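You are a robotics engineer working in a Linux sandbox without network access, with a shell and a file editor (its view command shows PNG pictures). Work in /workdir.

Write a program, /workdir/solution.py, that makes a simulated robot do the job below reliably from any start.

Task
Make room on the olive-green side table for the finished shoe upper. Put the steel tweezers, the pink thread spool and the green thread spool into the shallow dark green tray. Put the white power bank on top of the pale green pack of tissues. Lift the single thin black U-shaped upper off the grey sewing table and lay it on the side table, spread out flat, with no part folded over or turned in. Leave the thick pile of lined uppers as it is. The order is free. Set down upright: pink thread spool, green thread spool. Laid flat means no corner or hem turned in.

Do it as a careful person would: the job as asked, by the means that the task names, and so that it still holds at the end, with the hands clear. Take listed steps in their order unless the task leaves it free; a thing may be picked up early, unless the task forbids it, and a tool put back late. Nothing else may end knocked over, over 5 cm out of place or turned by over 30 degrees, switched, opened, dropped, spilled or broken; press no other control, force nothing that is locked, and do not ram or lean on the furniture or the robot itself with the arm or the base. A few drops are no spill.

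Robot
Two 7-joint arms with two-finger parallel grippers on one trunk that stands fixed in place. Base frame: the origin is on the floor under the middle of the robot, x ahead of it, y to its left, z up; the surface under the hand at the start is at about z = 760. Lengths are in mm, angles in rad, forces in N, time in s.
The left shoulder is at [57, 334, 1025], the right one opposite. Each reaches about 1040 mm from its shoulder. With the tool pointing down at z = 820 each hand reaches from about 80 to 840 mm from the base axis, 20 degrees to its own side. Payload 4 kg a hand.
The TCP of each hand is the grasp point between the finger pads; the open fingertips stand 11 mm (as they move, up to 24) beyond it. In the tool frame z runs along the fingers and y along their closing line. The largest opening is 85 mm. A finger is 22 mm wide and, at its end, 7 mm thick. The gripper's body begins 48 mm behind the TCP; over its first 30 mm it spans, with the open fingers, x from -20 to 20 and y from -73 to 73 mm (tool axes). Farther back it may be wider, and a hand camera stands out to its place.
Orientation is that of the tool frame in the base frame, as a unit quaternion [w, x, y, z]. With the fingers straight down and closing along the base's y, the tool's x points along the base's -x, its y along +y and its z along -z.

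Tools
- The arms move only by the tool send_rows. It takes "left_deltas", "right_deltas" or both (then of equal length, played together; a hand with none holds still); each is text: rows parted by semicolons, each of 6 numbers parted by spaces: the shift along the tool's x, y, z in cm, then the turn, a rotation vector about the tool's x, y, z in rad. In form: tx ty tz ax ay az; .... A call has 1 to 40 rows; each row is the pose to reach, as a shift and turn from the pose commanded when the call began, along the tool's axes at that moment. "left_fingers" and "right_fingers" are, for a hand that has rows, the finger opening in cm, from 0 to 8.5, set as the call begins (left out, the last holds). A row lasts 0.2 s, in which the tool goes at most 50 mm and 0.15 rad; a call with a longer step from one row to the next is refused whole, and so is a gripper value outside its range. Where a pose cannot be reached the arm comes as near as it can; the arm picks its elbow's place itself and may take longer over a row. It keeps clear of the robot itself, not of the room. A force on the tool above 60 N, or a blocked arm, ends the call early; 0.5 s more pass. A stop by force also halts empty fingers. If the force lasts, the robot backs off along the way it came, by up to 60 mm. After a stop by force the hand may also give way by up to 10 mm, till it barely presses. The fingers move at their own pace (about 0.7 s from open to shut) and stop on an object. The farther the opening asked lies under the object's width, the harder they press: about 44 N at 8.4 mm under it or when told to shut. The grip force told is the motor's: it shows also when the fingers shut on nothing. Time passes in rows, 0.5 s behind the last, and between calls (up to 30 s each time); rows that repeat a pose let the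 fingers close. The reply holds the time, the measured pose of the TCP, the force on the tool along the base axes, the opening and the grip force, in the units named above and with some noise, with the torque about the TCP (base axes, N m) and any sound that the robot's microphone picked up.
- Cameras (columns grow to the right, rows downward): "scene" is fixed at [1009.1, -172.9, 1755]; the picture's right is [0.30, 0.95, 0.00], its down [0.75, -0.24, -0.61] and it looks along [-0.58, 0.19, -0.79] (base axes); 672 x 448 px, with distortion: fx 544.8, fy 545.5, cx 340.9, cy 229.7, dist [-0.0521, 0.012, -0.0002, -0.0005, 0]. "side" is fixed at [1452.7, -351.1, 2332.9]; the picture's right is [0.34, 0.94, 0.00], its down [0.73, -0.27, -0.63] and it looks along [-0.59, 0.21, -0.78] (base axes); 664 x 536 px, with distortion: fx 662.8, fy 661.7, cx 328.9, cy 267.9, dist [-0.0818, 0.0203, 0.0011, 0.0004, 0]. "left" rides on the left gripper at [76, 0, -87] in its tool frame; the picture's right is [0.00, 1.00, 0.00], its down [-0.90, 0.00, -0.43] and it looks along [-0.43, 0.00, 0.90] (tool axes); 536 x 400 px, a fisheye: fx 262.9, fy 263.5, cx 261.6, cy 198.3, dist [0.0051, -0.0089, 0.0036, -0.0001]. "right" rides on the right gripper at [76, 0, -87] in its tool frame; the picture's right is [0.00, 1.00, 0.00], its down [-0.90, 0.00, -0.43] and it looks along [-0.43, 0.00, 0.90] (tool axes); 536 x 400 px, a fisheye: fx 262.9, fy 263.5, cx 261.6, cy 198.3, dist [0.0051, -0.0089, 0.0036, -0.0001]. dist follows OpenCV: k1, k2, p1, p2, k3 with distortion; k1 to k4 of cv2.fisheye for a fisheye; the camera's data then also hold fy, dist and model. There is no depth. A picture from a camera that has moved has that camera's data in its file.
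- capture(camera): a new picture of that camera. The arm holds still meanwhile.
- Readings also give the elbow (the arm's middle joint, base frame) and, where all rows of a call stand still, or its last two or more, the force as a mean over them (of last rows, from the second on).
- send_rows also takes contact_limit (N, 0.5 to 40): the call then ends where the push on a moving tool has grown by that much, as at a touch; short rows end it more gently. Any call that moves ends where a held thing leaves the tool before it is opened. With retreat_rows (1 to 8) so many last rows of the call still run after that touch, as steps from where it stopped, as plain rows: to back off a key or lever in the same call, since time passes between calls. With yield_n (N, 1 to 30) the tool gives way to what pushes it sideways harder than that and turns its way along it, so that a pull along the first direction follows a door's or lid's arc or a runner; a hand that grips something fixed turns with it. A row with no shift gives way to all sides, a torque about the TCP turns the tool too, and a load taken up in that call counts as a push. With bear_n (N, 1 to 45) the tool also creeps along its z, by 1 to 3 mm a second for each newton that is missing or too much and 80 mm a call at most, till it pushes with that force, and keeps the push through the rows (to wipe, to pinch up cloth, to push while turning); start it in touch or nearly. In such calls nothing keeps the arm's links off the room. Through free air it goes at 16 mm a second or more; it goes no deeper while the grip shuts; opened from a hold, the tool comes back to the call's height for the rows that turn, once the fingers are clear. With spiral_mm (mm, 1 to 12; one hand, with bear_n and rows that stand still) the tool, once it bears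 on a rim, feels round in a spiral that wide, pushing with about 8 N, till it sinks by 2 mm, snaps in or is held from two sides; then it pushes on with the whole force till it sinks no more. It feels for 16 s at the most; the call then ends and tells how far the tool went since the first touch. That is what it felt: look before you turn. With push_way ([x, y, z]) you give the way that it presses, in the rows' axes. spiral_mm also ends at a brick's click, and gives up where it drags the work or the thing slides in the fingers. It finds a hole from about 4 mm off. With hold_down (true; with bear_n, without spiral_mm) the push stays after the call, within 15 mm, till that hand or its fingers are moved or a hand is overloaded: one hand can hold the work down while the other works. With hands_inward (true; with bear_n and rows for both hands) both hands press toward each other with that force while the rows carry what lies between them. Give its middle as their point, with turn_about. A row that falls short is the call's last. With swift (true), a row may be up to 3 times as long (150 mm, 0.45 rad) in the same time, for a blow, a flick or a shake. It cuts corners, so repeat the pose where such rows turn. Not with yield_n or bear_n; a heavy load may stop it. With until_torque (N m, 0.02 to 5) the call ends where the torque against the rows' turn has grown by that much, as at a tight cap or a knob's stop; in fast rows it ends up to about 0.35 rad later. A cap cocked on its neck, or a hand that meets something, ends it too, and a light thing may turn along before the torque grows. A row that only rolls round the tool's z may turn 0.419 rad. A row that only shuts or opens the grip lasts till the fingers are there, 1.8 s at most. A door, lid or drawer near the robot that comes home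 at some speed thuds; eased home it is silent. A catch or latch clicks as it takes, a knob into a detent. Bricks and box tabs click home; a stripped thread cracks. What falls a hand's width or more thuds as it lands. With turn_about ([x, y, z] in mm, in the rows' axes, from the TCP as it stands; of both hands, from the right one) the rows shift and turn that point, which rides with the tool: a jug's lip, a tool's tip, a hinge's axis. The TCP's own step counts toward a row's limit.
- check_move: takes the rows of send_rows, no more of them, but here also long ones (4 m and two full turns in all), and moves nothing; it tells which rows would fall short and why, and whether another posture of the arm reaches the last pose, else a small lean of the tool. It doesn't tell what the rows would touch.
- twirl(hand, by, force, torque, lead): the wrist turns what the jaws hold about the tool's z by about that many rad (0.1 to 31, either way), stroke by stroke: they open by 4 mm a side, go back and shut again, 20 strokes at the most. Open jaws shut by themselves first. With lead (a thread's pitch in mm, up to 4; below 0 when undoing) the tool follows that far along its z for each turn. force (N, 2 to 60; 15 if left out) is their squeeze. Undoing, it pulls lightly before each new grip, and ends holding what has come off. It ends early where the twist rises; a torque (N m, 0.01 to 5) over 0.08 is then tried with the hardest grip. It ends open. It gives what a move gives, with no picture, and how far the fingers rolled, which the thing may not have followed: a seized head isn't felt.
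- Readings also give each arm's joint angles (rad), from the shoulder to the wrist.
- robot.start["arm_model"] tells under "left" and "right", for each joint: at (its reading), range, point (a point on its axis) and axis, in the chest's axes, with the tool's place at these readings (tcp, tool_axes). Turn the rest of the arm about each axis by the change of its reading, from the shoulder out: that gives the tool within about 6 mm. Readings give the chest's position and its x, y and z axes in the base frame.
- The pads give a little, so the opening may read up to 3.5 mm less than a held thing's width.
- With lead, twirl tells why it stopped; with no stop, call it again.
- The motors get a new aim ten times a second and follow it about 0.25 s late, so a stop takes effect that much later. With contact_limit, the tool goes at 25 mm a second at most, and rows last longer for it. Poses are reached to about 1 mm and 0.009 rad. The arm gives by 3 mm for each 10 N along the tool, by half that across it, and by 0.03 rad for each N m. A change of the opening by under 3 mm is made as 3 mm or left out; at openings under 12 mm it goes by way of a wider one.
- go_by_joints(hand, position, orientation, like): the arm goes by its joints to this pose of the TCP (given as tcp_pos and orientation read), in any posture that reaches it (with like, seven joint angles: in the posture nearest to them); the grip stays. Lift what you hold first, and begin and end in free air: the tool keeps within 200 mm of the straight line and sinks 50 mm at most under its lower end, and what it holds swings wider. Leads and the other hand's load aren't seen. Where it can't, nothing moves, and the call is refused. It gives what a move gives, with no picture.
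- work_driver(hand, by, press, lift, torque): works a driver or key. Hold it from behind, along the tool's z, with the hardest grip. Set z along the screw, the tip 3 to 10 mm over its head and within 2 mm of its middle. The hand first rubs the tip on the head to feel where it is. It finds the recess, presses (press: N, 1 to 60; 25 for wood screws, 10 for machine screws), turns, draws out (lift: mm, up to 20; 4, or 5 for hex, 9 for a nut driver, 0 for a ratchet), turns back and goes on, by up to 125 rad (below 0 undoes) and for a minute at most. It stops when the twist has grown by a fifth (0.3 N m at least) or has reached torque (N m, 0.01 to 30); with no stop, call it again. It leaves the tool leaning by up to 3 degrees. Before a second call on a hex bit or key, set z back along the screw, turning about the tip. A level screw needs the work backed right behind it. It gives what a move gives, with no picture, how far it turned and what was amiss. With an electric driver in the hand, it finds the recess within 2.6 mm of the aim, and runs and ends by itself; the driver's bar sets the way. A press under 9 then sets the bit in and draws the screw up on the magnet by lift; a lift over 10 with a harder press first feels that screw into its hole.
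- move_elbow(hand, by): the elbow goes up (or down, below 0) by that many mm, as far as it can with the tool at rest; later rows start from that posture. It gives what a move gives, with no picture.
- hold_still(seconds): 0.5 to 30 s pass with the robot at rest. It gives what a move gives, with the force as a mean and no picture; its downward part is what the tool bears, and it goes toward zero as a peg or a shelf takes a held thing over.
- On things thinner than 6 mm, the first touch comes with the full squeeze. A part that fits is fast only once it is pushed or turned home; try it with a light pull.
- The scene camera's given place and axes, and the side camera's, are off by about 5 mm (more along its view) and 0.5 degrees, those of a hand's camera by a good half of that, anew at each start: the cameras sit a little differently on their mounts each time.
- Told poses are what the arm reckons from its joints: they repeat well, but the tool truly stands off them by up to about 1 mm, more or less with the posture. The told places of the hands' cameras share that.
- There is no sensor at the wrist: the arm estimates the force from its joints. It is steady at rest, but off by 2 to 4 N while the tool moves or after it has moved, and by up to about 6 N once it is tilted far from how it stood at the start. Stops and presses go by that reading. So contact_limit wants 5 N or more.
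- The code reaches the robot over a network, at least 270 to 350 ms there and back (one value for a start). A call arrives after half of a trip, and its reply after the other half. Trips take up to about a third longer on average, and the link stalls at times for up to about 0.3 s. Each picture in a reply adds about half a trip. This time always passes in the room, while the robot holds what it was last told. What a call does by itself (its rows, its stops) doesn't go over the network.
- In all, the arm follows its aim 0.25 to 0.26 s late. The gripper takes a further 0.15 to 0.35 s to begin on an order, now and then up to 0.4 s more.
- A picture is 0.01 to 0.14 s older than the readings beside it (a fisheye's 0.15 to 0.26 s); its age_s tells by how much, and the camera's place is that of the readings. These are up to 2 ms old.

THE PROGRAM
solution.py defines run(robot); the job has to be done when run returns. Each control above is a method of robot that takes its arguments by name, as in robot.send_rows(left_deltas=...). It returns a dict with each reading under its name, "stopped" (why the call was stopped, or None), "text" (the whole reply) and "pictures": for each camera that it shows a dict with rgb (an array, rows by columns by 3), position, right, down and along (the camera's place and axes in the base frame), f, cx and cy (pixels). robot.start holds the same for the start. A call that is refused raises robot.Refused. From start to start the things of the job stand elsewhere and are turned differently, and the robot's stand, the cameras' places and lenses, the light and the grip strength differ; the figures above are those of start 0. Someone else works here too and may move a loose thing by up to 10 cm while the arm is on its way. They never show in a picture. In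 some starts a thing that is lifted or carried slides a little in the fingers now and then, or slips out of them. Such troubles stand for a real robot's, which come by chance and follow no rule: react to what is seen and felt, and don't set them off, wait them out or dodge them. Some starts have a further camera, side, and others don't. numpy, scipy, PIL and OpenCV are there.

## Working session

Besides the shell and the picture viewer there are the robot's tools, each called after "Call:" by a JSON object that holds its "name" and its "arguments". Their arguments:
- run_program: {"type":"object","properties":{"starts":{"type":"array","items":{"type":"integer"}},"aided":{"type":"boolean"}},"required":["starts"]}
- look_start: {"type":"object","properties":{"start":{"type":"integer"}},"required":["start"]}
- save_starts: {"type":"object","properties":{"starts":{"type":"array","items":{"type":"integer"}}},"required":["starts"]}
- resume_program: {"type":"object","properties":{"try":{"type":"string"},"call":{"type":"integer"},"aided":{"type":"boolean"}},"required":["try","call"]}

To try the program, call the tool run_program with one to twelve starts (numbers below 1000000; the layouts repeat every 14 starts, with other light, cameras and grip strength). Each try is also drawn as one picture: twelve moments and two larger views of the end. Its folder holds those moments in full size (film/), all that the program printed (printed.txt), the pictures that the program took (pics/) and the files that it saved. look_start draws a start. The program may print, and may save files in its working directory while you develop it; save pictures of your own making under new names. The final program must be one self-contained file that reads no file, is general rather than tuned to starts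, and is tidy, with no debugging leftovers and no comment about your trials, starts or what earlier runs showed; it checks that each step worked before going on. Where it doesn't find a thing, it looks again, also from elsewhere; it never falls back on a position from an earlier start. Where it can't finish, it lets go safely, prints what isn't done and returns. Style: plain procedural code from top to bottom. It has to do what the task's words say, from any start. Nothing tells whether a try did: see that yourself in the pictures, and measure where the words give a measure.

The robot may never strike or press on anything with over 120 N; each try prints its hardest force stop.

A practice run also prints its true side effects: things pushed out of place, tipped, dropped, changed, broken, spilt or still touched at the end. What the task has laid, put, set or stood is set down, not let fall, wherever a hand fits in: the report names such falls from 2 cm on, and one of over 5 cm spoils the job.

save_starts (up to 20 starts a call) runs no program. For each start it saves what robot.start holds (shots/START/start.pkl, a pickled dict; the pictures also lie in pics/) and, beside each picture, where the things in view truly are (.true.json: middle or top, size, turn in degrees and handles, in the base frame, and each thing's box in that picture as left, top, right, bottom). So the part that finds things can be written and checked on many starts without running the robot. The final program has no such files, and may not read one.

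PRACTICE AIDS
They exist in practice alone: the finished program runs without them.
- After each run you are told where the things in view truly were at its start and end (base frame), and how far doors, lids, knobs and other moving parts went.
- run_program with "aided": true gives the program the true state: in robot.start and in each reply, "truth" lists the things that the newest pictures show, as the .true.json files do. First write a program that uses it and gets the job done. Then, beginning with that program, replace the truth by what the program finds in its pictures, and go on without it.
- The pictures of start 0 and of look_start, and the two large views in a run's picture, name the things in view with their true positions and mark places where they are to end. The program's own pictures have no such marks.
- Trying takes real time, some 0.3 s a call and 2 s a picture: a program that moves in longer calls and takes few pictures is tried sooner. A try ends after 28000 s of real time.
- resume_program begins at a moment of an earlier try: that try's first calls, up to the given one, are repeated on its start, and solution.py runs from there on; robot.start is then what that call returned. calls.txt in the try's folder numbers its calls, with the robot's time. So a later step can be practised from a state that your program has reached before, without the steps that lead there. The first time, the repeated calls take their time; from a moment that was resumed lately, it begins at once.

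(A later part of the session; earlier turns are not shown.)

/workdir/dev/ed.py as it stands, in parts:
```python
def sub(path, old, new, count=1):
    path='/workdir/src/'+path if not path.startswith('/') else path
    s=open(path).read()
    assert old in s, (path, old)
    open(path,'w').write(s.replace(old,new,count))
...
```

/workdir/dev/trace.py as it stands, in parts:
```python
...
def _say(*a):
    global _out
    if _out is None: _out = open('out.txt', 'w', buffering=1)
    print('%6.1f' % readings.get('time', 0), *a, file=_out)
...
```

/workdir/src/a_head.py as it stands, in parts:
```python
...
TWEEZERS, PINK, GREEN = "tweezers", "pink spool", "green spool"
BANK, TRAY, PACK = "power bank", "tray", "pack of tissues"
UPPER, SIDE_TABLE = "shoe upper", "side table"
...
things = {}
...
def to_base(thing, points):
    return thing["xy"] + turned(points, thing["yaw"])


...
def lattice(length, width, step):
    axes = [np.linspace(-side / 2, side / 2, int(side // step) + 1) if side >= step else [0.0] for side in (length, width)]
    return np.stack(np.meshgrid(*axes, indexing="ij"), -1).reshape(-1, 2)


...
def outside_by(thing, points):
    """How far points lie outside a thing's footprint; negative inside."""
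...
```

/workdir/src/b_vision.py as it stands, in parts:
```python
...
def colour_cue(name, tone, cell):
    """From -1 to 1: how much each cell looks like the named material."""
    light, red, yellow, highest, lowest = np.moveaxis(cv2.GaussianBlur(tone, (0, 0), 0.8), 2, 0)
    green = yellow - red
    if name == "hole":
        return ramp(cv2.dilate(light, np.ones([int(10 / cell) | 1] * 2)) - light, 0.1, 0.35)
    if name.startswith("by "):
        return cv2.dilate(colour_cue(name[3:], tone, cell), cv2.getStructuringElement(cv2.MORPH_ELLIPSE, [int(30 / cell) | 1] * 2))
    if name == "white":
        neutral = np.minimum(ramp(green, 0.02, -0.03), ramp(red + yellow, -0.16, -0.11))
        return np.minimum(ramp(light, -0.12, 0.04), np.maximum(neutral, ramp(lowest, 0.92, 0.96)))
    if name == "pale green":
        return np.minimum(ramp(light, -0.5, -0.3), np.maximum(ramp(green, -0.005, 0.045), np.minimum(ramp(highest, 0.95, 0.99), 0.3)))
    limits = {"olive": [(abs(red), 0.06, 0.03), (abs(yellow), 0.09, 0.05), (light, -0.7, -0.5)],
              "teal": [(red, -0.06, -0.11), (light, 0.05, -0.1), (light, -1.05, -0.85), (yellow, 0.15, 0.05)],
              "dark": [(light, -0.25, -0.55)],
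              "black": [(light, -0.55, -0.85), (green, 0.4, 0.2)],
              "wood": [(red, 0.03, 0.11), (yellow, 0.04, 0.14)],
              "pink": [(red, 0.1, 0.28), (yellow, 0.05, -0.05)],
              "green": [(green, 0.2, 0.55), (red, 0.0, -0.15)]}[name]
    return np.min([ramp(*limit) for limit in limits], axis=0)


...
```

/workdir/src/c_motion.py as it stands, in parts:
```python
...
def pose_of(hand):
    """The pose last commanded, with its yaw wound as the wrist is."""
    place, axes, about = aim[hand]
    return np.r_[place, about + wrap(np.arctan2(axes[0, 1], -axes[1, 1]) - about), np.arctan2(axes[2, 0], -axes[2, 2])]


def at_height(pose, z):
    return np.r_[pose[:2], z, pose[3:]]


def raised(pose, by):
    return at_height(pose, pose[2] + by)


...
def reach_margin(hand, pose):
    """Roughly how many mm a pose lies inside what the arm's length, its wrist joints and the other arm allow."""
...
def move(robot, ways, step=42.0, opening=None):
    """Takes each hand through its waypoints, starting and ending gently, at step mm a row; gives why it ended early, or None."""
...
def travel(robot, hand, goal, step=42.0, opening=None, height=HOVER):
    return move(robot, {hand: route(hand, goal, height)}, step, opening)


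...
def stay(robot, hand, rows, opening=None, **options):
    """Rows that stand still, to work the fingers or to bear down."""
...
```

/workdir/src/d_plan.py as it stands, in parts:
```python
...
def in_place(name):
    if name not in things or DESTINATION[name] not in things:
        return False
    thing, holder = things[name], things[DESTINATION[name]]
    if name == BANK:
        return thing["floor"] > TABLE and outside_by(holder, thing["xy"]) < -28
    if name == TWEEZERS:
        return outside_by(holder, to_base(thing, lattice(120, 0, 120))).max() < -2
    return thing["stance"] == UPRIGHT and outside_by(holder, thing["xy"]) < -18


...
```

```bash
cd /workdir; cat src/e_job.py; cat dev/build.sh dev/trace.py dev/sm.sh dev/ed.py dev/bx.sh
```

```text
# ---------------------------------------------------------------- the small things

def holds(hand, name):
    return 0.4 * GRIP[name][1] < readings[hand + "_width"] < GRIP[name][1] + 6


def held_block(name):
    """Corners of a box round a held thing, in the tool frame."""
    length, width, height = SIZE[name]
    bottom = tip_length(GRIP[name][1]) + GRIP[name][2]
    return [(x, y, z) for x, y in rectangle(length + 14, width + 8) for z in (bottom + 3, bottom - height - 4)]


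def make_way_for(robot, hand):
    park(robot, [other for other in HANDS if other != hand])


def close_look(robot, hand, name):
    """Looks for a thing under the hand, if need be from another side too; gives the view that shows it, or None."""
    for second in (False, True):
        if second:
            pose = pose_of(hand)
            ahead = bearing(hand, pose)
            travel(robot, hand, np.r_[pose[:2], HOVER + 50, pose[3] + np.copysign(1.2, ahead - pose[3]), max(pose[4], 0)])
        view = look(robot, hand)
        if refresh(name, view) is not None:
            return view
    return None


def approach(robot, name):
    """Brings a hand over a thing till a close look agrees with the plan; gives that plan, or None."""
    looked = None
    for _ in range(5):
        plan = best_plan(name)
        if plan is None:
            return None
        _, hand, grasp, kind = plan
        off = np.abs(grasp - pose_of(hand))
        if looked == hand and np.hypot(*off[:2]) < 15 and (off[3] < 0.6 and off[4] < 0.1 or pose_of(hand)[2] > HOVER + 25):
            return plan
        make_way_for(robot, hand)
        if travel(robot, hand, at_height(grasp, HOVER), opening=85):
            awkward[name, hand, kind] += 1
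            park(robot, [hand])
            return None
        view, looked = close_look(robot, hand, name), hand
        if view is None:
            lose(name)
            return None
        for other in LOOSE:
            if other != name and other in things and np.linalg.norm(things[other]["xy"] - grasp[:2]) < 200:
                note(spot(other, [view], things[other]["xy"], 110, -LENIENCE))
    return None


def take(robot, hand, name, grasp):
    """Goes down round a thing, grips it and lifts it; tells whether it came along."""
    if move(robot, {hand: [at_height(grasp, HOVER - 10), at_height(grasp, grasp[2] + 50)]}, 25, GRIP[name][0]):
        return False
    met = lower(robot, hand, grasp[2] if name == TWEEZERS else grasp[2] - 9, grasp[2] - (6 if name == TWEEZERS else 0))
    if pose_of(hand)[2] > grasp[2] + 10:
        return False
    if met:
        send(robot, {hand: [raised(pose_of(hand), 1.5)] * 2})
    stay(robot, hand, 2, 0)
    return holds(hand, name) and not move(robot, {hand: [raised(grasp, LIFT)]}, 15) and holds(hand, name)


def let_go(robot, hand, opening):
    """Opens the fingers, goes straight up and turns the camera to look down."""
    stay(robot, hand, 2, opening)
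    pose = pose_of(hand)
    pose[2] = max(pose[2], HOVER)
    move(robot, {hand: [pose]}, 20)
    move(robot, {hand: [np.r_[pose[:4], pose[4] if pose[4] < 0.5 else 0]]}, opening=85)


def carry(robot, hand, name, grasp, kind):
    """Carries a held thing over its place, looking for that anew; gives the pose to set it down at, or None if stopped."""
    level = grasp[2] + LIFT
    for rise in (0, 60, 60, 100, None):
        drop = rise is not None and kind(name, hand, grasp[4])
        if not drop:
            kind = halfway_drop
            drop = kind(name, hand, grasp[4]) or (0, grasp)
        if travel(robot, hand, at_height(drop[1], level + (rise or 0)), 30, height=level) or not holds(hand, name):
            return None
        if kind is not final_drop:
            return drop[1]
        moved = refresh(DESTINATION[name], look(robot, hand, held_block(name)))
        drop = moved is not None and moved < 12 and kind(name, hand, grasp[4])
        if drop:
            return drop[1]


def set_down(robot, hand, name, grasp, drop):
    """Takes a held thing over drop and lowers it till it stands; tells whether it got down."""
    level = grasp[2] + LIFT
    if travel(robot, hand, at_height(drop, level), 20, height=level) or not holds(hand, name):
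        return False
    return lower(robot, hand, drop[2], grasp[2] - things[name]["floor"] + TABLE - 10) or pose_of(hand)[2] < drop[2]


def shift(robot, name):
    """One attempt to bring a thing to its place, or nearer to it; ends with a look at where it came to lie."""
    plan = approach(robot, name)
    if plan is None:
        return
    _, hand, grasp, kind = plan
    drop = carry(robot, hand, name, grasp, kind) if take(robot, hand, name, grasp) else None
    if (drop is None or not set_down(robot, hand, name, grasp, drop)) and holds(hand, name):
        awkward[name, hand, kind] += 1
        set_down(robot, hand, name, grasp, grasp)
    let_go(robot, hand, max(GRIP[name][1] + 16, readings[hand + "_width"]))
    ruled_out.pop(name, None)
    things[name].update(xy=pose_of(hand)[:2], top=None)
    view = close_look(robot, hand, name)
    if view is None:
        del things[name]
    elif outside_by(things[DESTINATION[name]], things[name]["xy"]) < 0:
        refresh(DESTINATION[name], view)


def clear_side_table(robot):
    attempts = dict.fromkeys(LOOSE, 0)
    while True:
        waiting = [name for name in LOOSE if not in_place(name) and attempts[name] < 8]
        if not waiting:
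            return
        missing = [name for name in dict.fromkeys([DESTINATION[name] for name in waiting] + waiting) if name not in things]
        if missing:
            search(robot, missing)
        plans = {name: name in things and DESTINATION[name] in things and best_plan(name) for name in waiting}
        for name in waiting:
            if not plans[name]:
                attempts[name] += 4
        if any(plans.values()):
            name = max(filter(plans.get, plans), key=lambda name: plans[name][0] - 5 * attempts[name] + 8 * (name == TWEEZERS))
            attempts[name] += 1
            shift(robot, name)


def inspect(robot):
    """Looks over the tray and the pack anew, and forgets what is no longer to be seen there."""
    for holder in (PACK, TRAY):
        if holder in things:
            hand = min(HANDS, key=lambda hand: np.linalg.norm(things[holder]["xy"] - SHOULDER[hand][:2]))
            make_way_for(robot, hand)
            travel(robot, hand, overlook(hand, things[holder]["xy"], HOVER + 20), opening=85)
            view = close_look(robot, hand, holder)
            if view is None:
                del things[holder]
            for name in LOOSE:
                if view and DESTINATION[name] == holder and name in things and refresh(name, view) is None:
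                    del things[name]


# ---------------------------------------------------------------- the shoe upper

def upper_in_place():
    return UPPER in things and things[UPPER].get("flat") and outside_by(things[SIDE_TABLE], to_base(things[UPPER], UPPER_OUTLINE)).max() < -40


def examine_upper(robot):
    """Looks down on the upper and records its pose, whether it lies flat and where it can be pinched; tells whether it was seen."""
    make_way_for(robot, "left")
    for _ in range(3):
        centre = things[UPPER]["xy"]
        travel(robot, "left", overlook("left", centre, 1030), opening=85)
        view = look(robot, "left")
        points, depth, core = black_patch(view, centre)
        if core.sum() < 300:
            lose(UPPER)
            return False
        things[UPPER]["xy"] = middle = points[core].mean(0)
        if np.linalg.norm(middle - centre) < 35:
            break
    upper = find(UPPER, [view], middle, 60)
    gap = cKDTree(points).query(to_base(upper, along_outline(UPPER_OUTLINE, 4)[0]))[0].max()
    flat = upper["score"] > 0.8 and gap < 20
    things[UPPER] = dict(upper, xy=upper["xy"] if flat else middle, flat=flat, toe=upper if flat else find_toe(view, middle),
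                         rim=points[core & (depth > min(32, depth.max() - 4))])
    return True


def pinch_plan(by_toe, attempt):
    """Where to pinch the upper so that the fold runs across it: (pose, the side of the hand that it will hang on), or None.

    With its toe hidden, it is taken at one far end or another, to hang out and show the toe the next time.
    """
    upper = things[UPPER]
    if by_toe:
        xy, onward = to_base(upper["toe"], PINCH_AT), upper["toe"]["yaw"]
    else:
        out = upper["rim"] - upper["xy"]
        far = np.argmax(np.linalg.norm(out, axis=1) + 0.4 * out @ heading(2.4 * attempt))
        xy, onward = upper["rim"][far], np.arctan2(-out[far, 1], -out[far, 0])
    ahead = bearing("left", xy)
    for pitch in np.array([0, 1, -1, 2, -2, 3, -3, 4, -4, 5, -5]) / 10:
        for side in sorted((1, -1), key=lambda side: abs(wrap(onward - side * np.pi / 2 - ahead))):
            z = TABLE + SIZE[UPPER][2] + tip_length(PINCH_OPENING) * np.cos(pitch) + 11 * abs(np.sin(pitch))
            pose = np.r_[xy, z, ahead + wrap(onward - side * np.pi / 2 - ahead), pitch]
            pose[:2] -= tip_length(PINCH_OPENING) * tool_axes(*pose[3:])[:2, 2]
            if min(reach_margin("left", pose), reach_margin("left", raised(pose, 60))) > 5:
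                return pose, side
    return None


def has_cloth():
    return 1.5 < readings["left_width"] < 20


def rise_from_table(robot):
    """The first lift after bearing down, in a call of its own since the arm was pressing deeper than it stood."""
    send(robot, {"left": [raised(pose_of("left"), by) for by in (5, 12, 22, 32, 40)]})


def pinch_up(robot, pinch):
    """Pinches a fold of the upper and lifts it till it hangs; tells whether it came along."""
    travel(robot, "left", raised(pinch, 14), opening=PINCH_OPENING, height=pinch[2] + 60)
    if not lower(robot, "left", pinch[2], pinch[2] - 9):
        return False
    stay(robot, "left", 4, bear_n=10)
    stay(robot, "left", 8, 0, bear_n=10)
    rise_from_table(robot)
    toward = things[SIDE_TABLE]["xy"] - pinch[:2]
    top = 0.6 * pinch[:2] + 0.4 * things[UPPER]["xy"] + toward * min(120 / np.linalg.norm(toward), 1) - SHOULDER["left"][:2]
    top = SHOULDER["left"][:2] + top * np.clip(np.linalg.norm(top), 330, 630) / np.linalg.norm(top)
    return has_cloth() and not move(robot, {"left": [np.r_[top, HANGING, pinch[3], 0]]}, 25) and has_cloth()


def lay_down(robot, side):
    """Trails the hanging upper onto the side table, far end first, and strokes the pinched fold open."""
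    table = things[SIDE_TABLE]
    way = [np.r_[to_base(table, (-15, 50 + side * offset)), z, table["yaw"], 0] for offset, z in LAYING]
    if travel(robot, "left", way[0], 25) or not has_cloth() or move(robot, {"left": way[1:]}, 16) or not has_cloth():
        return
    lower(robot, "left", TABLE + 26, TABLE + 20)
    for opening in (None, 25, 45, 60, 75):
        stay(robot, "left", 3, opening, bear_n=6)
    rise_from_table(robot)


def side_table_clear():
    return all(outside_by(things[SIDE_TABLE], things[name]["xy"]) > 0 for name in LOOSE if name in things)


def move_upper(robot):
    """Lays the upper on the side table, again and again till a look shows it flat there."""
    by_toe = 0
    for attempt in range(10):
        if UPPER not in things:
            search(robot, [UPPER])
        if UPPER not in things:
            return
        if not examine_upper(robot):
            continue
        if upper_in_place() or attempt == 9:
            return
        by_toe = by_toe + 1 if things[UPPER]["flat"] or things[UPPER]["toe"] and by_toe < 2 else 0
        plan = pinch_plan(by_toe, attempt)
        if plan:
            if pinch_up(robot, plan[0]):
                lay_down(robot, plan[1])
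                things[UPPER]["xy"] = pose_of("left")[:2] + 100 * heading(pose_of("left")[3] + plan[1] * np.pi / 2)
            put_down(robot, "left")


# ---------------------------------------------------------------- the job

def put_down(robot, hand):
    """Sets down whatever the hand still holds, and takes the hand up and away from it."""
    if 1.5 < readings[hand + "_width"] < 70 and readings[hand + "_finger_force"] > 10:
        lower(robot, hand, TABLE + 60, TABLE + 15)
    let_go(robot, hand, 85)


def undone():
    return [name for name in LOOSE if not in_place(name)] + ([] if upper_in_place() else [UPPER])


def work(robot):
    survey(robot)
    for _ in range(3 if SIDE_TABLE in things else 0):
        clear_side_table(robot)
        if side_table_clear():
            move_upper(robot)
        inspect(robot)
        if not undone():
            return


def run(robot):
    readings.update(robot.start)
    try:
        work(robot)
    except robot.Refused as refusal:
        print("A call was refused:", refusal)
        for hand in HANDS:
            put_down(robot, hand)
    park(robot, HANDS)
    print("Not done: " + ", ".join(undone()) if undone() else "All done.")
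#!/bin/bash
# build.sh [final]
cd /workdir; cat src/[a-z]_*.py > solution.py; [ "$1" = final ] || cat dev/trace.py >> solution.py; python -m py_compile solution.py && rm -rf __pycache__; wc -l solution.py


# ======== development tracing (not part of the final program)
import pickle, time, functools
np.set_printoptions(suppress=True, linewidth=220, precision=2)
_log, _out, _truth, _views = [], None, [], []
def _say(*a):
    global _out
    if _out is None: _out = open('out.txt', 'w', buffering=1)
    print('%6.1f' % readings.get('time', 0), *a, file=_out)
def _fmt(v):
    if isinstance(v, dict) and 'xy' in v: return '<%s %.0f,%.0f yaw %.0f%s%s s%.2f v%.2f>' % (v['name'][:6], *v['xy'], np.degrees(v['yaw']), ('' if v['stance'] == UPRIGHT else ' ' + v['stance'].upper()), ' hi' * (v['floor'] > 765), v.get('score', 0), v.get('seen', 0))
    if isinstance(v, np.ndarray): return '[' + ' '.join(('%.0f' if abs(x) > 7 else '%.2f') % x for x in v.ravel()[:7]) + ']'
    if isinstance(v, (float, np.floating)): return '%.1f' % v
    if isinstance(v, (tuple, list)): return '(' + ' '.join(map(_fmt, v)) + ')'
    if callable(v): return getattr(v, '__name__', '?')
    if isinstance(v, dict): return 'view' if 'rgb' in v else '{..}'
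    return str(v) if isinstance(v, (str, int, bool, np.bool_, type(None))) else ''
def _trace(name, args=True, state=False):
    if name not in globals(): return
    f = globals()[name]
    @functools.wraps(f)
    def g(*a, **k):
        r = f(*a, **k)
        h = next((x for x in a if isinstance(x, str) and x in HANDS), None)
        _say(name, *([_fmt(x) for x in a if not (isinstance(x, list) and x and isinstance(x[0], dict))] if args else [a[0]]), '->', _fmt(r),
             *(['| z %.1f w %.1f F' % (readings[h + '_tcp_pos'][2], readings[h + '_width']), readings[h + '_contact_force']] if state and h else []))
        return r
    globals()[name] = g
_look = look
def look(robot, hand, held=None):
    r = robot.capture(camera=hand); v = make_view(hand, r['pictures'][hand], held); v['truth'] = r.get('truth'); _truth[:] = r.get('truth') or []
    q = {k: x for k, x in v.items() if k != 'clear'}
    q.update(rgb=cv2.imencode('.png', v['rgb'])[1], held=held, time=readings['time'], things={n: dict(t) for n, t in things.items()}, mounts=dict(mounts), olive=dict(olive))
    _views[:] = [v]; _log.append(q); pickle.dump(_log, open('log.pkl', 'wb'))
    _say('look#%d' % (len(_log) - 1), hand, _fmt(pose_of(hand)))
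    return v
_send = send
def send(robot, rows, opening=None, **o):
    r = _send(robot, rows, opening, **o)
    for h, p in rows.items():
        e = np.linalg.norm(measured(h)[0] - p[-1][:3]) * (len(p) != 5 or 'reach' in readings['text'])
        if (r and not ('contact_limit' in o and 'touch' in r.lower() + 'touch' and 'left' not in r.lower().replace('left hand', '').replace('left arm', ''))) or (e > 4 and not r and 'bear_n' not in o):
            _say('!! send', h, 'err %.0f' % e, _fmt(p[-1]), 'w', readings[h + '_width'], r, readings[h + '_joint angles'], '|', ' '.join(l for l in readings['text'].split('\n') if not l.startswith(('left_', 'right_', 'time', 'chest', 'truth')))[:260] if not r else '')
    return r
_KEY = {TWEEZERS: 'tweezers', PINK: 'thread spool', GREEN: 'thread spool', BANK: 'power bank', TRAY: 'bobbin tray', PACK: 'pack of tissues', UPPER: 'shoe upper'}
_spot = spot
def spot(name, views, centre, extent, lenience=0.0):
    f = _spot(name, views, centre, extent, 9)
    ok = f and f['score'] > LEAST_SCORE[name] - lenience - 0.15 * (name == BANK and f['floor'] > TABLE)
    ts = [t for v in views for t in (v.get('truth') or []) if t['name'] == _KEY[name]]
    t = min(ts, key=lambda t: np.linalg.norm(np.array(t['centre'][:2]) - (f['xy'] if f else centre)), default=None)
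    e = '' if t is None else 'true %s' % t['centre'] if not ok else 'err %+.0f %+.0f' % tuple(f['xy'] - t['centre'][:2])
    if t and name == UPPER: e += ' open %s top %s' % (t['lies_open'], t['top_z'])
    if t and t.get('tilt', 0) > 3: e += ' tilt %s' % t['tilt']
    if lenience >= 0 or (ok and t and np.linalg.norm(f['xy'] - t['centre'][:2]) > 6): _say('  spot', '' if ok else 'NONE ' + name, _fmt(f), e)
    return f if ok else None
for _n in ('approach', 'search', 'lose', 'pinch_plan', 'top_end'): _trace(_n)
for _n in ('take', 'carry', 'lower', 'pinch_up', 'lay_down'): _trace(_n, state=True)
_examine = examine_upper
def examine_upper(robot):
    r = _examine(robot); t = next((t for t in _truth if t['name'] == 'shoe upper'), None)
    if r:
        u = things[UPPER]; v = _views[-1]; pts = black_patch(v, u['xy'])[0]
        gap = cKDTree(pts).query(to_base(u, along_outline(UPPER_OUTLINE, 4)[0]))[0].max()
        _say('examine', _fmt(u), 'flat', u['flat'], 'gap %.0f' % gap, 'toe', u['toe'] and '%.2f' % u['toe']['score'], t and 'true %s open %s top %s' % (t['centre'], t['lies_open'], t['top_z']))
    return r
_run = run
def run(robot):
    try:
        _run(robot)
    finally:
        _say('end cpu %.0f' % time.process_time(), *[_fmt(t) for t in things.values()])
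#!/bin/bash
# sm.sh RUN : short summary of traced runs
for d in /workdir/runs/$1_start*; do echo "== $(basename $d) $(tail -1 $d/printed.txt | cut -c1-80)"; grep -E "!!|-> None|NONE|take.*False|lower.*left.*xx|LYING|INVERTED|examine|lose|search|half|righting|pinch_up.*False" $d/out.txt | grep -v "lay_down\|top_end" | cut -c1-${2:-170} | head -${3:-14}; done
def sub(path, old, new, count=1):
    path='/workdir/src/'+path if not path.startswith('/') else path
    s=open(path).read()
    assert old in s, (path, old)
    open(path,'w').write(s.replace(old,new,count))
def func(path, name, new):
    import re
    path='/workdir/src/'+path
    s=open(path).read()
    m=re.search(r'^def %s\(.*?(?=\n\n\n|\Z)'%name, s, re.S|re.M)
    assert m, name
    tail=s[m.end():]
    open(path,'w').write(s[:m.start()]+new.strip('\n')+(tail if tail else '\n'))
#!/bin/bash
cd /workdir; cat src/[a-z]_*.py dev/trace.py dev/xbase.py dev/$1.py > solution.py; python -m py_compile solution.py && rm -rf __pycache__
```

```bash
cd /workdir; cat dev/xbase.py; echo ------; cat dev/x5.py; echo -----; cat dev/x6.py; echo -----; cat dev/t1.py; echo ----; cat dev/te.py; echo ----; cat dev/lv.py; ls runs
```

```text
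def xinit(robot):
    readings.update(robot.start)
    for hand, sense in zip(HANDS, (-1, 1)):
        place, axes = measured(hand)
        aim[hand] = place, axes, bearing(hand, place) + sense * readings[hand + "_joint angles"][6]
    xtruth(robot.start['truth'])
    move(robot, {h: route(h, PARK[h], 1090) for h in HANDS})
def xtruth(tr):
    sp = [PINK, GREEN]
    for t in tr:
        n = {v: k for k, v in _KEY.items()}.get(t['name'], t['name'])
        if t['name'] == 'thread spool': n = sp.pop(0)
        if n == SIDE_TABLE: things[n] = dict(name=n, xy=np.array(t['top'][:2]) + (14, -50), yaw=0., stance='upright', floor=TABLE)
        elif n == UPPER:
            oc = np.array(t['own_corners']); d = oc[3] - oc[2]
            things[n] = dict(name=n, xy=np.array(t['centre'][:2]), yaw=np.arctan2(-d[0], d[1]), stance='upright', floor=TABLE, t=t)
        elif n in SIZE: things[n] = dict(name=n, xy=np.array(t['centre'][:2]), yaw=np.radians(t['yaw'] + (90 if n in (BANK, PACK) else 0)), stance=[UPRIGHT,LYING,INVERTED][round(t['tilt']/90)], floor=TABLE)
def xsee(robot, cam='scene'):
    xtruth(robot.capture(camera=cam)['truth']); t = things[UPPER]['t']
    return 'c %s top %s open %s' % (t['centre'], t['top_z'], t['lies_open'])
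def extra(): return ' '.join(l for l in readings['text'].split('\n') if not l.startswith(('left_', 'right_', 'time', 'chest', 'truth')))[:200]
------
def xresume(robot):
    readings.update(robot.start)
    for hand, sense in zip(HANDS, (-1, 1)):
        place, axes = measured(hand)
        aim[hand] = place, axes, bearing(hand, place) + sense * readings[hand + "_joint angles"][6]
    xsee(robot, 'side'); park(robot, HANDS)
def up(robot, h): send(robot, {h: [raised(pose_of(h), z) for z in (5, 12, 22, 30)]}); move(robot, {h: [at_height(pose_of(h), 810)]})
def rep(robot, tag, cam='left'):
    r = xsee(robot, cam); c = np.array(things[UPPER]['t']['own_corners'])
    _say('RES', tag, r, 'toe %.0f heel %.0f' % (np.linalg.norm(c[0] - c[1]), np.linalg.norm(c[2] - c[3])))
def spread(robot, h, steps, F=6):
    lower(robot, h, TABLE + 26, TABLE + 20); stay(robot, h, 3, bear_n=F)
    for o in steps: stay(robot, h, 3, o, bear_n=F)
    up(robot, h)

def laying(left, z): return np.r_[to_base(things[SIDE_TABLE], (-15, left)), z, 0, 0]
def xpinch(robot, h, u=-100, op=60, F=10):
    U = things[UPPER]; p = np.r_[to_base(U, (u, 0)), TABLE + 2 + tip_length(op), wrap(U['yaw'] - np.pi / 2), 0]
    travel(robot, h, raised(p, 14), opening=op, height=850)
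    lower(robot, h, p[2], p[2] - 8)
    stay(robot, h, 4, bear_n=F); stay(robot, h, 8, 0, bear_n=F)
    send(robot, {h: [raised(pose_of(h), z) for z in (5, 12, 22, 32, 40)]})
    s = move(robot, {h: [np.r_[to_base(U, (-60, 0)) + (0, 120 * (U['xy'][1] < 200)), 1045, p[3], 0]]}, 25)
    _say('RES lifted', readings['left_width'], s)

def pics(robot, h, tag):
    U = things[UPPER]; xsee(robot, 'left'); U = things[UPPER]
    toe = to_base(U, (-130, 0))
    travel(robot, h, np.r_[toe + (-20, 0), 850, 0, -0.4], opening=85, height=850); robot.capture(camera='left')
    travel(robot, h, np.r_[U['xy'] + (-50, 0), 960, 0, 0]); rep(robot, tag)
def run(robot):
    xresume(robot); h = 'left'
    xpinch(robot, h, -92, 60); travel(robot, h, laying(270, 1030), 25)
    move(robot, {h: [laying(150, 965), laying(0, 850), laying(-70, 797)]}, 16)
    stay(robot, h, 2, 60); up(robot, h); pics(robot, h, 'plain')
    U = things[UPPER]; p = np.r_[to_base(U, (-102, 0)), 800, wrap(U['yaw'] - np.pi / 2), 0]
    travel(robot, h, p, opening=30, height=850); spread(robot, h, (42, 54, 66)); pics(robot, h, 'stroked')
    xpinch(robot, h, -88, 55, 12); travel(robot, h, laying(270, 1030), 25)
    move(robot, {h: [laying(150, 965), laying(0, 850), laying(-70, 797)]}, 16)
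    spread(robot, h, (25, 45, 60, 75)); pics(robot, h, 'spread')
-----
def run(robot):
    readings.update(robot.start)
    for hand in HANDS:
        pose = LOOKOUTS[0][hand]
        x, y, z, w = Rotation.from_matrix(tool_axes(*pose[3:])).as_quat()
        try:
            readings.update(robot.go_by_joints(hand=hand, position=list(map(float, pose[:3])), orientation=[w, x, y, z], like=[0, 0.3, 0, 1.4, 0, 1.45, 0]))
            _say(hand, robot.start[hand + '_joint angles'], '->', readings[hand + '_joint angles'], readings[hand + '_tcp_pos'], readings['stopped'], extra())
        except robot.Refused as e:
            _say(hand, robot.start[hand + '_joint angles'], 'REFUSED', e)
    r = robot.check_move(left_deltas='0 0 0 0 0 0; 0 -30 0 0 0 0; 0 -60 20 0 0 0; 0 -90 20 0 0 0')
    _say({k: v for k, v in r.items()})
    r = robot.check_move(left_deltas='0 0 0 0 0 0; 0 -10 0 0 0 0')
    _say({k: v for k, v in r.items()})
-----
from pv import *
M=module(ALL); ims=[]
np.set_printoptions(precision=2)
for a in sys.argv[1:]:
    run,k,n=a.split(':'); p=U.loadlog(runname(run))[int(k)]; v=restore(M,p)
    n=next(x for x in KEY if x.startswith(n)); ts=[t for t in p['truth'] if t['name']==KEY[n].replace('pink','thread spool').replace('green','thread spool')]
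    c=np.array(ts[-1 if n==M.GREEN else 0]['centre'],float); print(a,c,parts(M,n,v,c[:2],760.+24*(c[2]>790)), M.top_view(v,c[:2]+M.circle(9,4).reshape(2,2,2),c[2]+21)[0].mean((0,1)) if 'spool' in n else '')
    u,w=M.project(v,c).astype(int); ims.append(cv2.resize(cv2.copyMakeBorder(p['rgb'],110,110,110,110,0)[w:w+220,u:u+220],None,fx=1.5,fy=1.5))
U.save('m.png',U.grid(ims,4))
----
from pv import *
import glob,os,collections
M=module(ALL); target=float(sys.argv[1]); R=collections.defaultdict(list)
KEY2={M.TWEEZERS:'tweezers',M.PINK:'thread spool',M.GREEN:'thread spool',M.BANK:'power bank',M.TRAY:'bobbin tray',M.PACK:'pack of tissues'}
for d in sorted(sum([glob.glob(f'/workdir/runs/{r}*') for r in sys.argv[2:]],[])):
    L=U.loadlog(os.path.basename(d))
    for i,p in enumerate(L):
        if p['tcp'][2]>950 or not p['olive'] or not p['truth']: continue
        if target:
            g=target/(np.exp(p['olive'][p['hand']][1])-8); p['rgb']=np.clip(p['rgb']*g,0,255).astype(np.uint8)
            p['olive']={h:np.log(np.minimum((np.exp(o)-8)*g,255)+8).astype(np.float32) for h,o in p['olive'].items()}
        v=restore(M,p)
        for n,k in KEY2.items():
            ts=[t for t in p['truth'] if t['name']==k]
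            if n in M.SPOOLS:
                if len(ts)<2: continue
                ts=[ts[M.SPOOLS.index(n)]]
            if not ts or (p['held'] is not None and n in M.LOOSE): continue
            c=np.array(ts[0]['centre'])
            if np.linalg.norm(c[:2]-p['tcp'][:2])>70: continue
            f=M.spot(n,[v],c[:2]+(7,-9),130,9)
            key=n+(' held' if p['held'] is not None else '')+(' on pack' if n==M.BANK and c[2]>785 else '')
            if f: R[key].append((round(f['score'],2),round(float(np.linalg.norm(f['xy']-c[:2]))),os.path.basename(d)[9:]+':%d'%i,f['stance'][0]))
for k,r in R.items():
    print('%-22s n=%d med %.2f'%(k,len(r),np.median([x[0] for x in r])),'low',*['%.2f/%d/%s'%x[:3] for x in sorted(r)[:3]],'| err',*['%.2f/%d/%s'%x[:3] for x in sorted(r,key=lambda x:-x[1])[:2]],'| stance',sum(x[3]!='u' for x in r))
----
import sys;sys.path.insert(0,'/workdir/dev')
import util as U,cv2,glob,os,numpy as np
def runname(r): return os.path.basename(sorted(glob.glob(f'/workdir/runs/{r}*'))[0])
if __name__=='__main__':
    ims=[]
    for a in sys.argv[2:]:
        if ':' in a: r,a=a.split(':');L=U.loadlog(runname(r))
        im=L[int(a)]['rgb'].copy();cv2.putText(im,f'{r}:{a}',(4,14),0,0.5,(255,0,0),1);ims.append(im)
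    U.save('m.png',U.grid(ims,int(sys.argv[1])))
002_start0
003_start0
004_start1
004_start16
004_start4
004_start5
005_start1
005_start16
005_start20
005_start23
005_start4
005_start5
008_start0
009_start0
009_start1
009_start2
010_start2
011_start2
012_start2
013_start2
014_start2
015_start1
015_start4
015_start8
016_start17
016_start25
016_start35
016_start39
016_start4
016_start47
017_start1
017_start4
017_start61
017_start65
017_start66
017_start68
017_start69
```

View /workdir/start0/pics/000_scene.png

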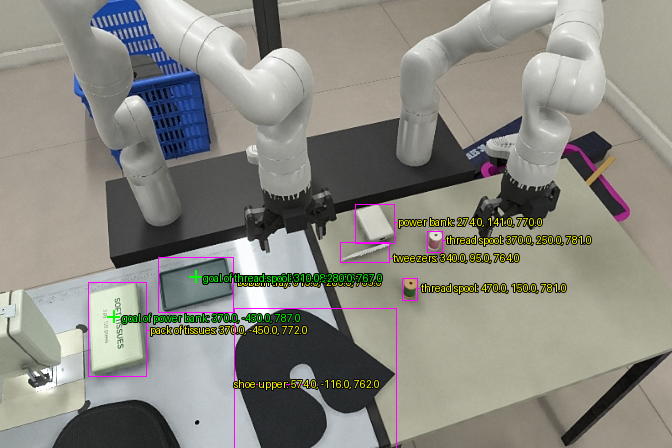

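```bash
cd /workdir/dev; cat pv.py; echo ----; cat vt2.py | head -40; python - <<'E'
from ed import *
sub('b_vision.py','''        return cv2.dilate(colour_cue(name[3:], tone, cell), cv2.getStructuringElement(cv2.MORPH_ELLIPSE, [int(30 / cell) | 1] * 2))
''','''        nearby = cv2.getStructuringElement(cv2.MORPH_ELLIPSE, [int(30 / cell) | 1] * 2)
        return np.maximum(cv2.dilate(colour_cue(name[3:], tone, cell), nearby), -0.2)
''')
E
time python te.py 0 017 015; nproc
```

```text
from vt import *
from lv import runname
ALL=('a_head','b_vision')
def restore(M,p):
    M.mounts.clear();M.mounts.update(p['mounts']);M.olive.update(p['olive']);M.things.clear();M.things.update({k:dict(v) for k,v in p['things'].items()})
    q=dict(p,cam=p['hand'],tool=(p['tcp'],p['axes']));return view_of(M,q,p['held'])
def parts(M,name,v,xy,floor=760.,ext=15):
    f=M.find(name,[v],xy,ext,floor);o=[]
    for part in M.template(name,f['stance']):
        g=M.match([part[:4]+(1.0,)],[v],f['xy'],(0,0),[f['yaw']],1.2,floor);o.append('%s%+.2f: %.2f/%.2f'%(part[0],part[4],g['score']*max(g['seen'],0.6)/max(g['seen'],1e-3),g['seen']))
    return '%s (%.0f,%.0f) yaw %.0f s%.2f v%.2f | '%(name[:6],*f['xy'],np.degrees(f['yaw']),f['score'],f['seen'])+'  '.join(o)
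if __name__=='__main__':
    M=module(ALL);L=U.loadlog(runname('008'))
    for k,n,xy,fl in [(4,'tweezers',(340,95),760),(14,'tweezers',(340,95),760),(9,'tweezers',(340,95),760),(15,'pack of tissues',(370,-450),760),(16,'pack of tissues',(370,-450),760),(18,'pack of tissues',(370,-450),760),(19,'pack of tissues',(370,-450),760),(19,'power bank',(371,-450),784),(21,'power bank',(371,-450),784),(14,'power bank',(274,141),760)]:
        v=restore(M,L[k]);print(k,parts(M,n,v,np.array(xy,float),fl))
    np.set_printoptions(precision=2)
    for k,xy,z in [(19,(371,-450),804),(19,(445,-480),784),(19,(440,-350),760),(14,(274,141),780),(14,(380,180),760),(15,(445,-420),784),(15,(440,-350),760),(21,(371,-450),804),(21,(440,-350),760),(21,(450,100),760)]:
        v=restore(M,L[k]);g=np.array(xy,float)+M.lattice(8,8,4).reshape(3,3,2);print(k,xy,M.top_view(v,g,z)[0].mean((0,1)))
    print(np.exp(M.olive['right'])-8)
----
from vt import *
M=module()
for k in M.LEAST_SCORE: M.LEAST_SCORE[k]=-9
names=['tweezers','pink spool','green spool','power bank','tray','pack of tissues','shoe upper']
for s in [1,4,5,16,20,23]:
    L=U.loadlog(f'005_start{s}');st=U.load(s);T=U.truth_of(s);M.mounts.clear();M.things.clear()
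    for h in M.HANDS: M.calibrate(h,[start_view(M,st,h)]+[view_of(M,p) for p in L[:4] if p['cam']==h])
    V=[view_of(M,p) for p in L];t=time.time()
    M.things['side table']=tb=M.find('side table',V[:4],(520,340),130);out=[err(M,tb,T)];neg=[]
    for n in names[4:]+names[:4]:
        side=n in names[:4]
        f=M.spot(n,V[:4],tb['xy']-(0,0 if side else 620),(280,350) if side else (280,330),side);M.things[n]=f;out.append(err(M,f,T))
    print(s,*out,'t=%.0f'%(time.time()-t))
    print('  close',*[err(M,M.spot(n,[v],true_pose(T,n)[0]+5,40),T) for n,v in zip(names,V[4:])])
    f0=M.find
    for n in names:
        xy=true_pose(T,n)[0];r={'shoe upper':150,'pack of tissues':70}.get(n,60)
        M.find=lambda a,b,c,d,e,al:f0(a,b,c,d,e,lambda p:al(p)&(np.linalg.norm(p-xy,axis=-1)>r))
        fs=[M.spot(n,V[:4],tb['xy']-(0,280),(280,620))]+[M.spot(n,[v],v['tcp'][:2],130) for v in V[4:]]
        fs=[f or {'score':-1,'xy':np.zeros(2)} for f in fs];w=max(fs[1:],key=lambda f:f['score'])
        neg.append('%s %.2f%s %.2f%s'%(n[:4],fs[0]['score'],fs[0]['xy'].astype(int),w['score'],w['xy'].astype(int)))
    M.find=f0
    print('  neg  ',' | '.join(neg))
2Traceback (most recent call last):
  File "/workdir/dev/te.py", line 21, in <module>
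    f=M.spot(n,[v],c[:2]+(7,-9),130,9)
  File "<string>", line 394, in spot
  File "<string>", line 367, in find
  File "<string>", line 337, in match
  File "<string>", line 388, in allowed
  File "<string>", line 113, in outside_by
KeyError: 'stance'

real	0m1.164s
user	0m1.208s
sys	0m0.116s
```

```bash
cd /workdir/dev; time python te.py 0 017
```

```text
tweezers               n=32 med 0.91 low 0.70/2/69:12 0.82/5/69:9 0.82/7/68:6 | err 0.89/10/68:12 0.82/7/68:6 | stance 0
tray held              n=21 med 0.90 low 0.72/2/66:11 0.75/2/4:14 0.75/2/65:10 | err 0.95/5/1:8 0.96/5/69:8 | stance 0
tray                   n=30 med 0.85 low 0.67/3/68:12 0.68/2/66:12 0.75/3/61:17 | err 0.75/4/69:12 0.90/3/1:9 | stance 0
green spool            n=27 med 1.00 low 0.76/1/65:11 0.87/0/4:19 0.96/1/1:15 | err 1.00/2/1:7 0.99/2/4:10 | stance 0
power bank             n=12 med 0.84 low 0.74/3/61:20 0.75/2/68:13 0.76/3/68:15 | err 0.74/3/61:20 0.76/3/68:15 | stance 0
pack of tissues held   n=7 med 0.69 low 0.64/5/65:13 0.65/2/66:14 0.67/2/1:11 | err 0.64/5/65:13 0.67/2/1:11 | stance 0
power bank on pack     n=16 med 0.80 low 0.76/1/66:18 0.78/1/66:64 0.78/3/65:14 | err 0.80/4/61:25 0.81/3/4:9 | stance 0
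pack of tissues        n=16 med 0.84 low 0.66/4/65:14 0.71/2/61:22 0.72/2/65:20 | err 0.66/4/65:14 0.82/3/1:18 | stance 0
pink spool             n=24 med 1.00 low 0.89/1/68:21 0.99/1/1:13 0.99/1/4:15 | err 0.99/2/65:7 0.99/2/65:9 | stance 0
real	0m56.515s
user	0m56.412s
sys	0m0.228s
```

```bash
cd /workdir/dev; python - <<'E'
from ed import *
sub('d_plan.py','to_base(thing, lattice(120, 0, 120))).max() < -2','to_base(thing, lattice(112, 0, 112))).max() < -2')
E
cat > x7.py <<'E'

# own faults, to try the recoveries: pink laid on its side and then stood on its head, green laid in the tray, upper let go
_done = set()
_carry, _set_down, _best_plan, _lay_down, _top_end = carry, set_down, best_plan, lay_down, top_end
def tip_over(robot, hand, z):
    p = pose_of(hand); q = np.r_[p[:2], z, p[3], p[4] + (0.9 if reach_margin(hand, np.r_[p[:4], p[4] + 0.9]) > reach_margin(hand, np.r_[p[:4], p[4] - 0.9]) else -0.9)]
    move(robot, {hand: [at_height(q, p[2]), q]}); stay(robot, hand, 3, 50); move(robot, {hand: [at_height(q, p[2] + 20), raised(p, 20)]})
def carry(robot, hand, name, grasp, kind):
    if name == PINK and name not in _done:
        _done.add(name); _say('FAULT pink'); tip_over(robot, hand, 815); return None
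    return _carry(robot, hand, name, grasp, kind)
def set_down(robot, hand, name, grasp, drop):
    if name == GREEN and name not in _done and outside_by(things[TRAY], drop[:2]) < 0:
        _done.add(name); _say('FAULT green'); tip_over(robot, hand, 812); return False
    return _set_down(robot, hand, name, grasp, drop)
def lay_down(robot, side):
    if UPPER not in _done:
        _done.add(UPPER); _say('FAULT upper'); travel(robot, 'left', np.r_[(pose_of('left')[:2] + things[SIDE_TABLE]['xy']) / 2, pose_of('left')[2:]]); stay(robot, 'left', 3, 30); return
    return _lay_down(robot, side)
E
./bx.sh x7
```

```text
(no output)
```

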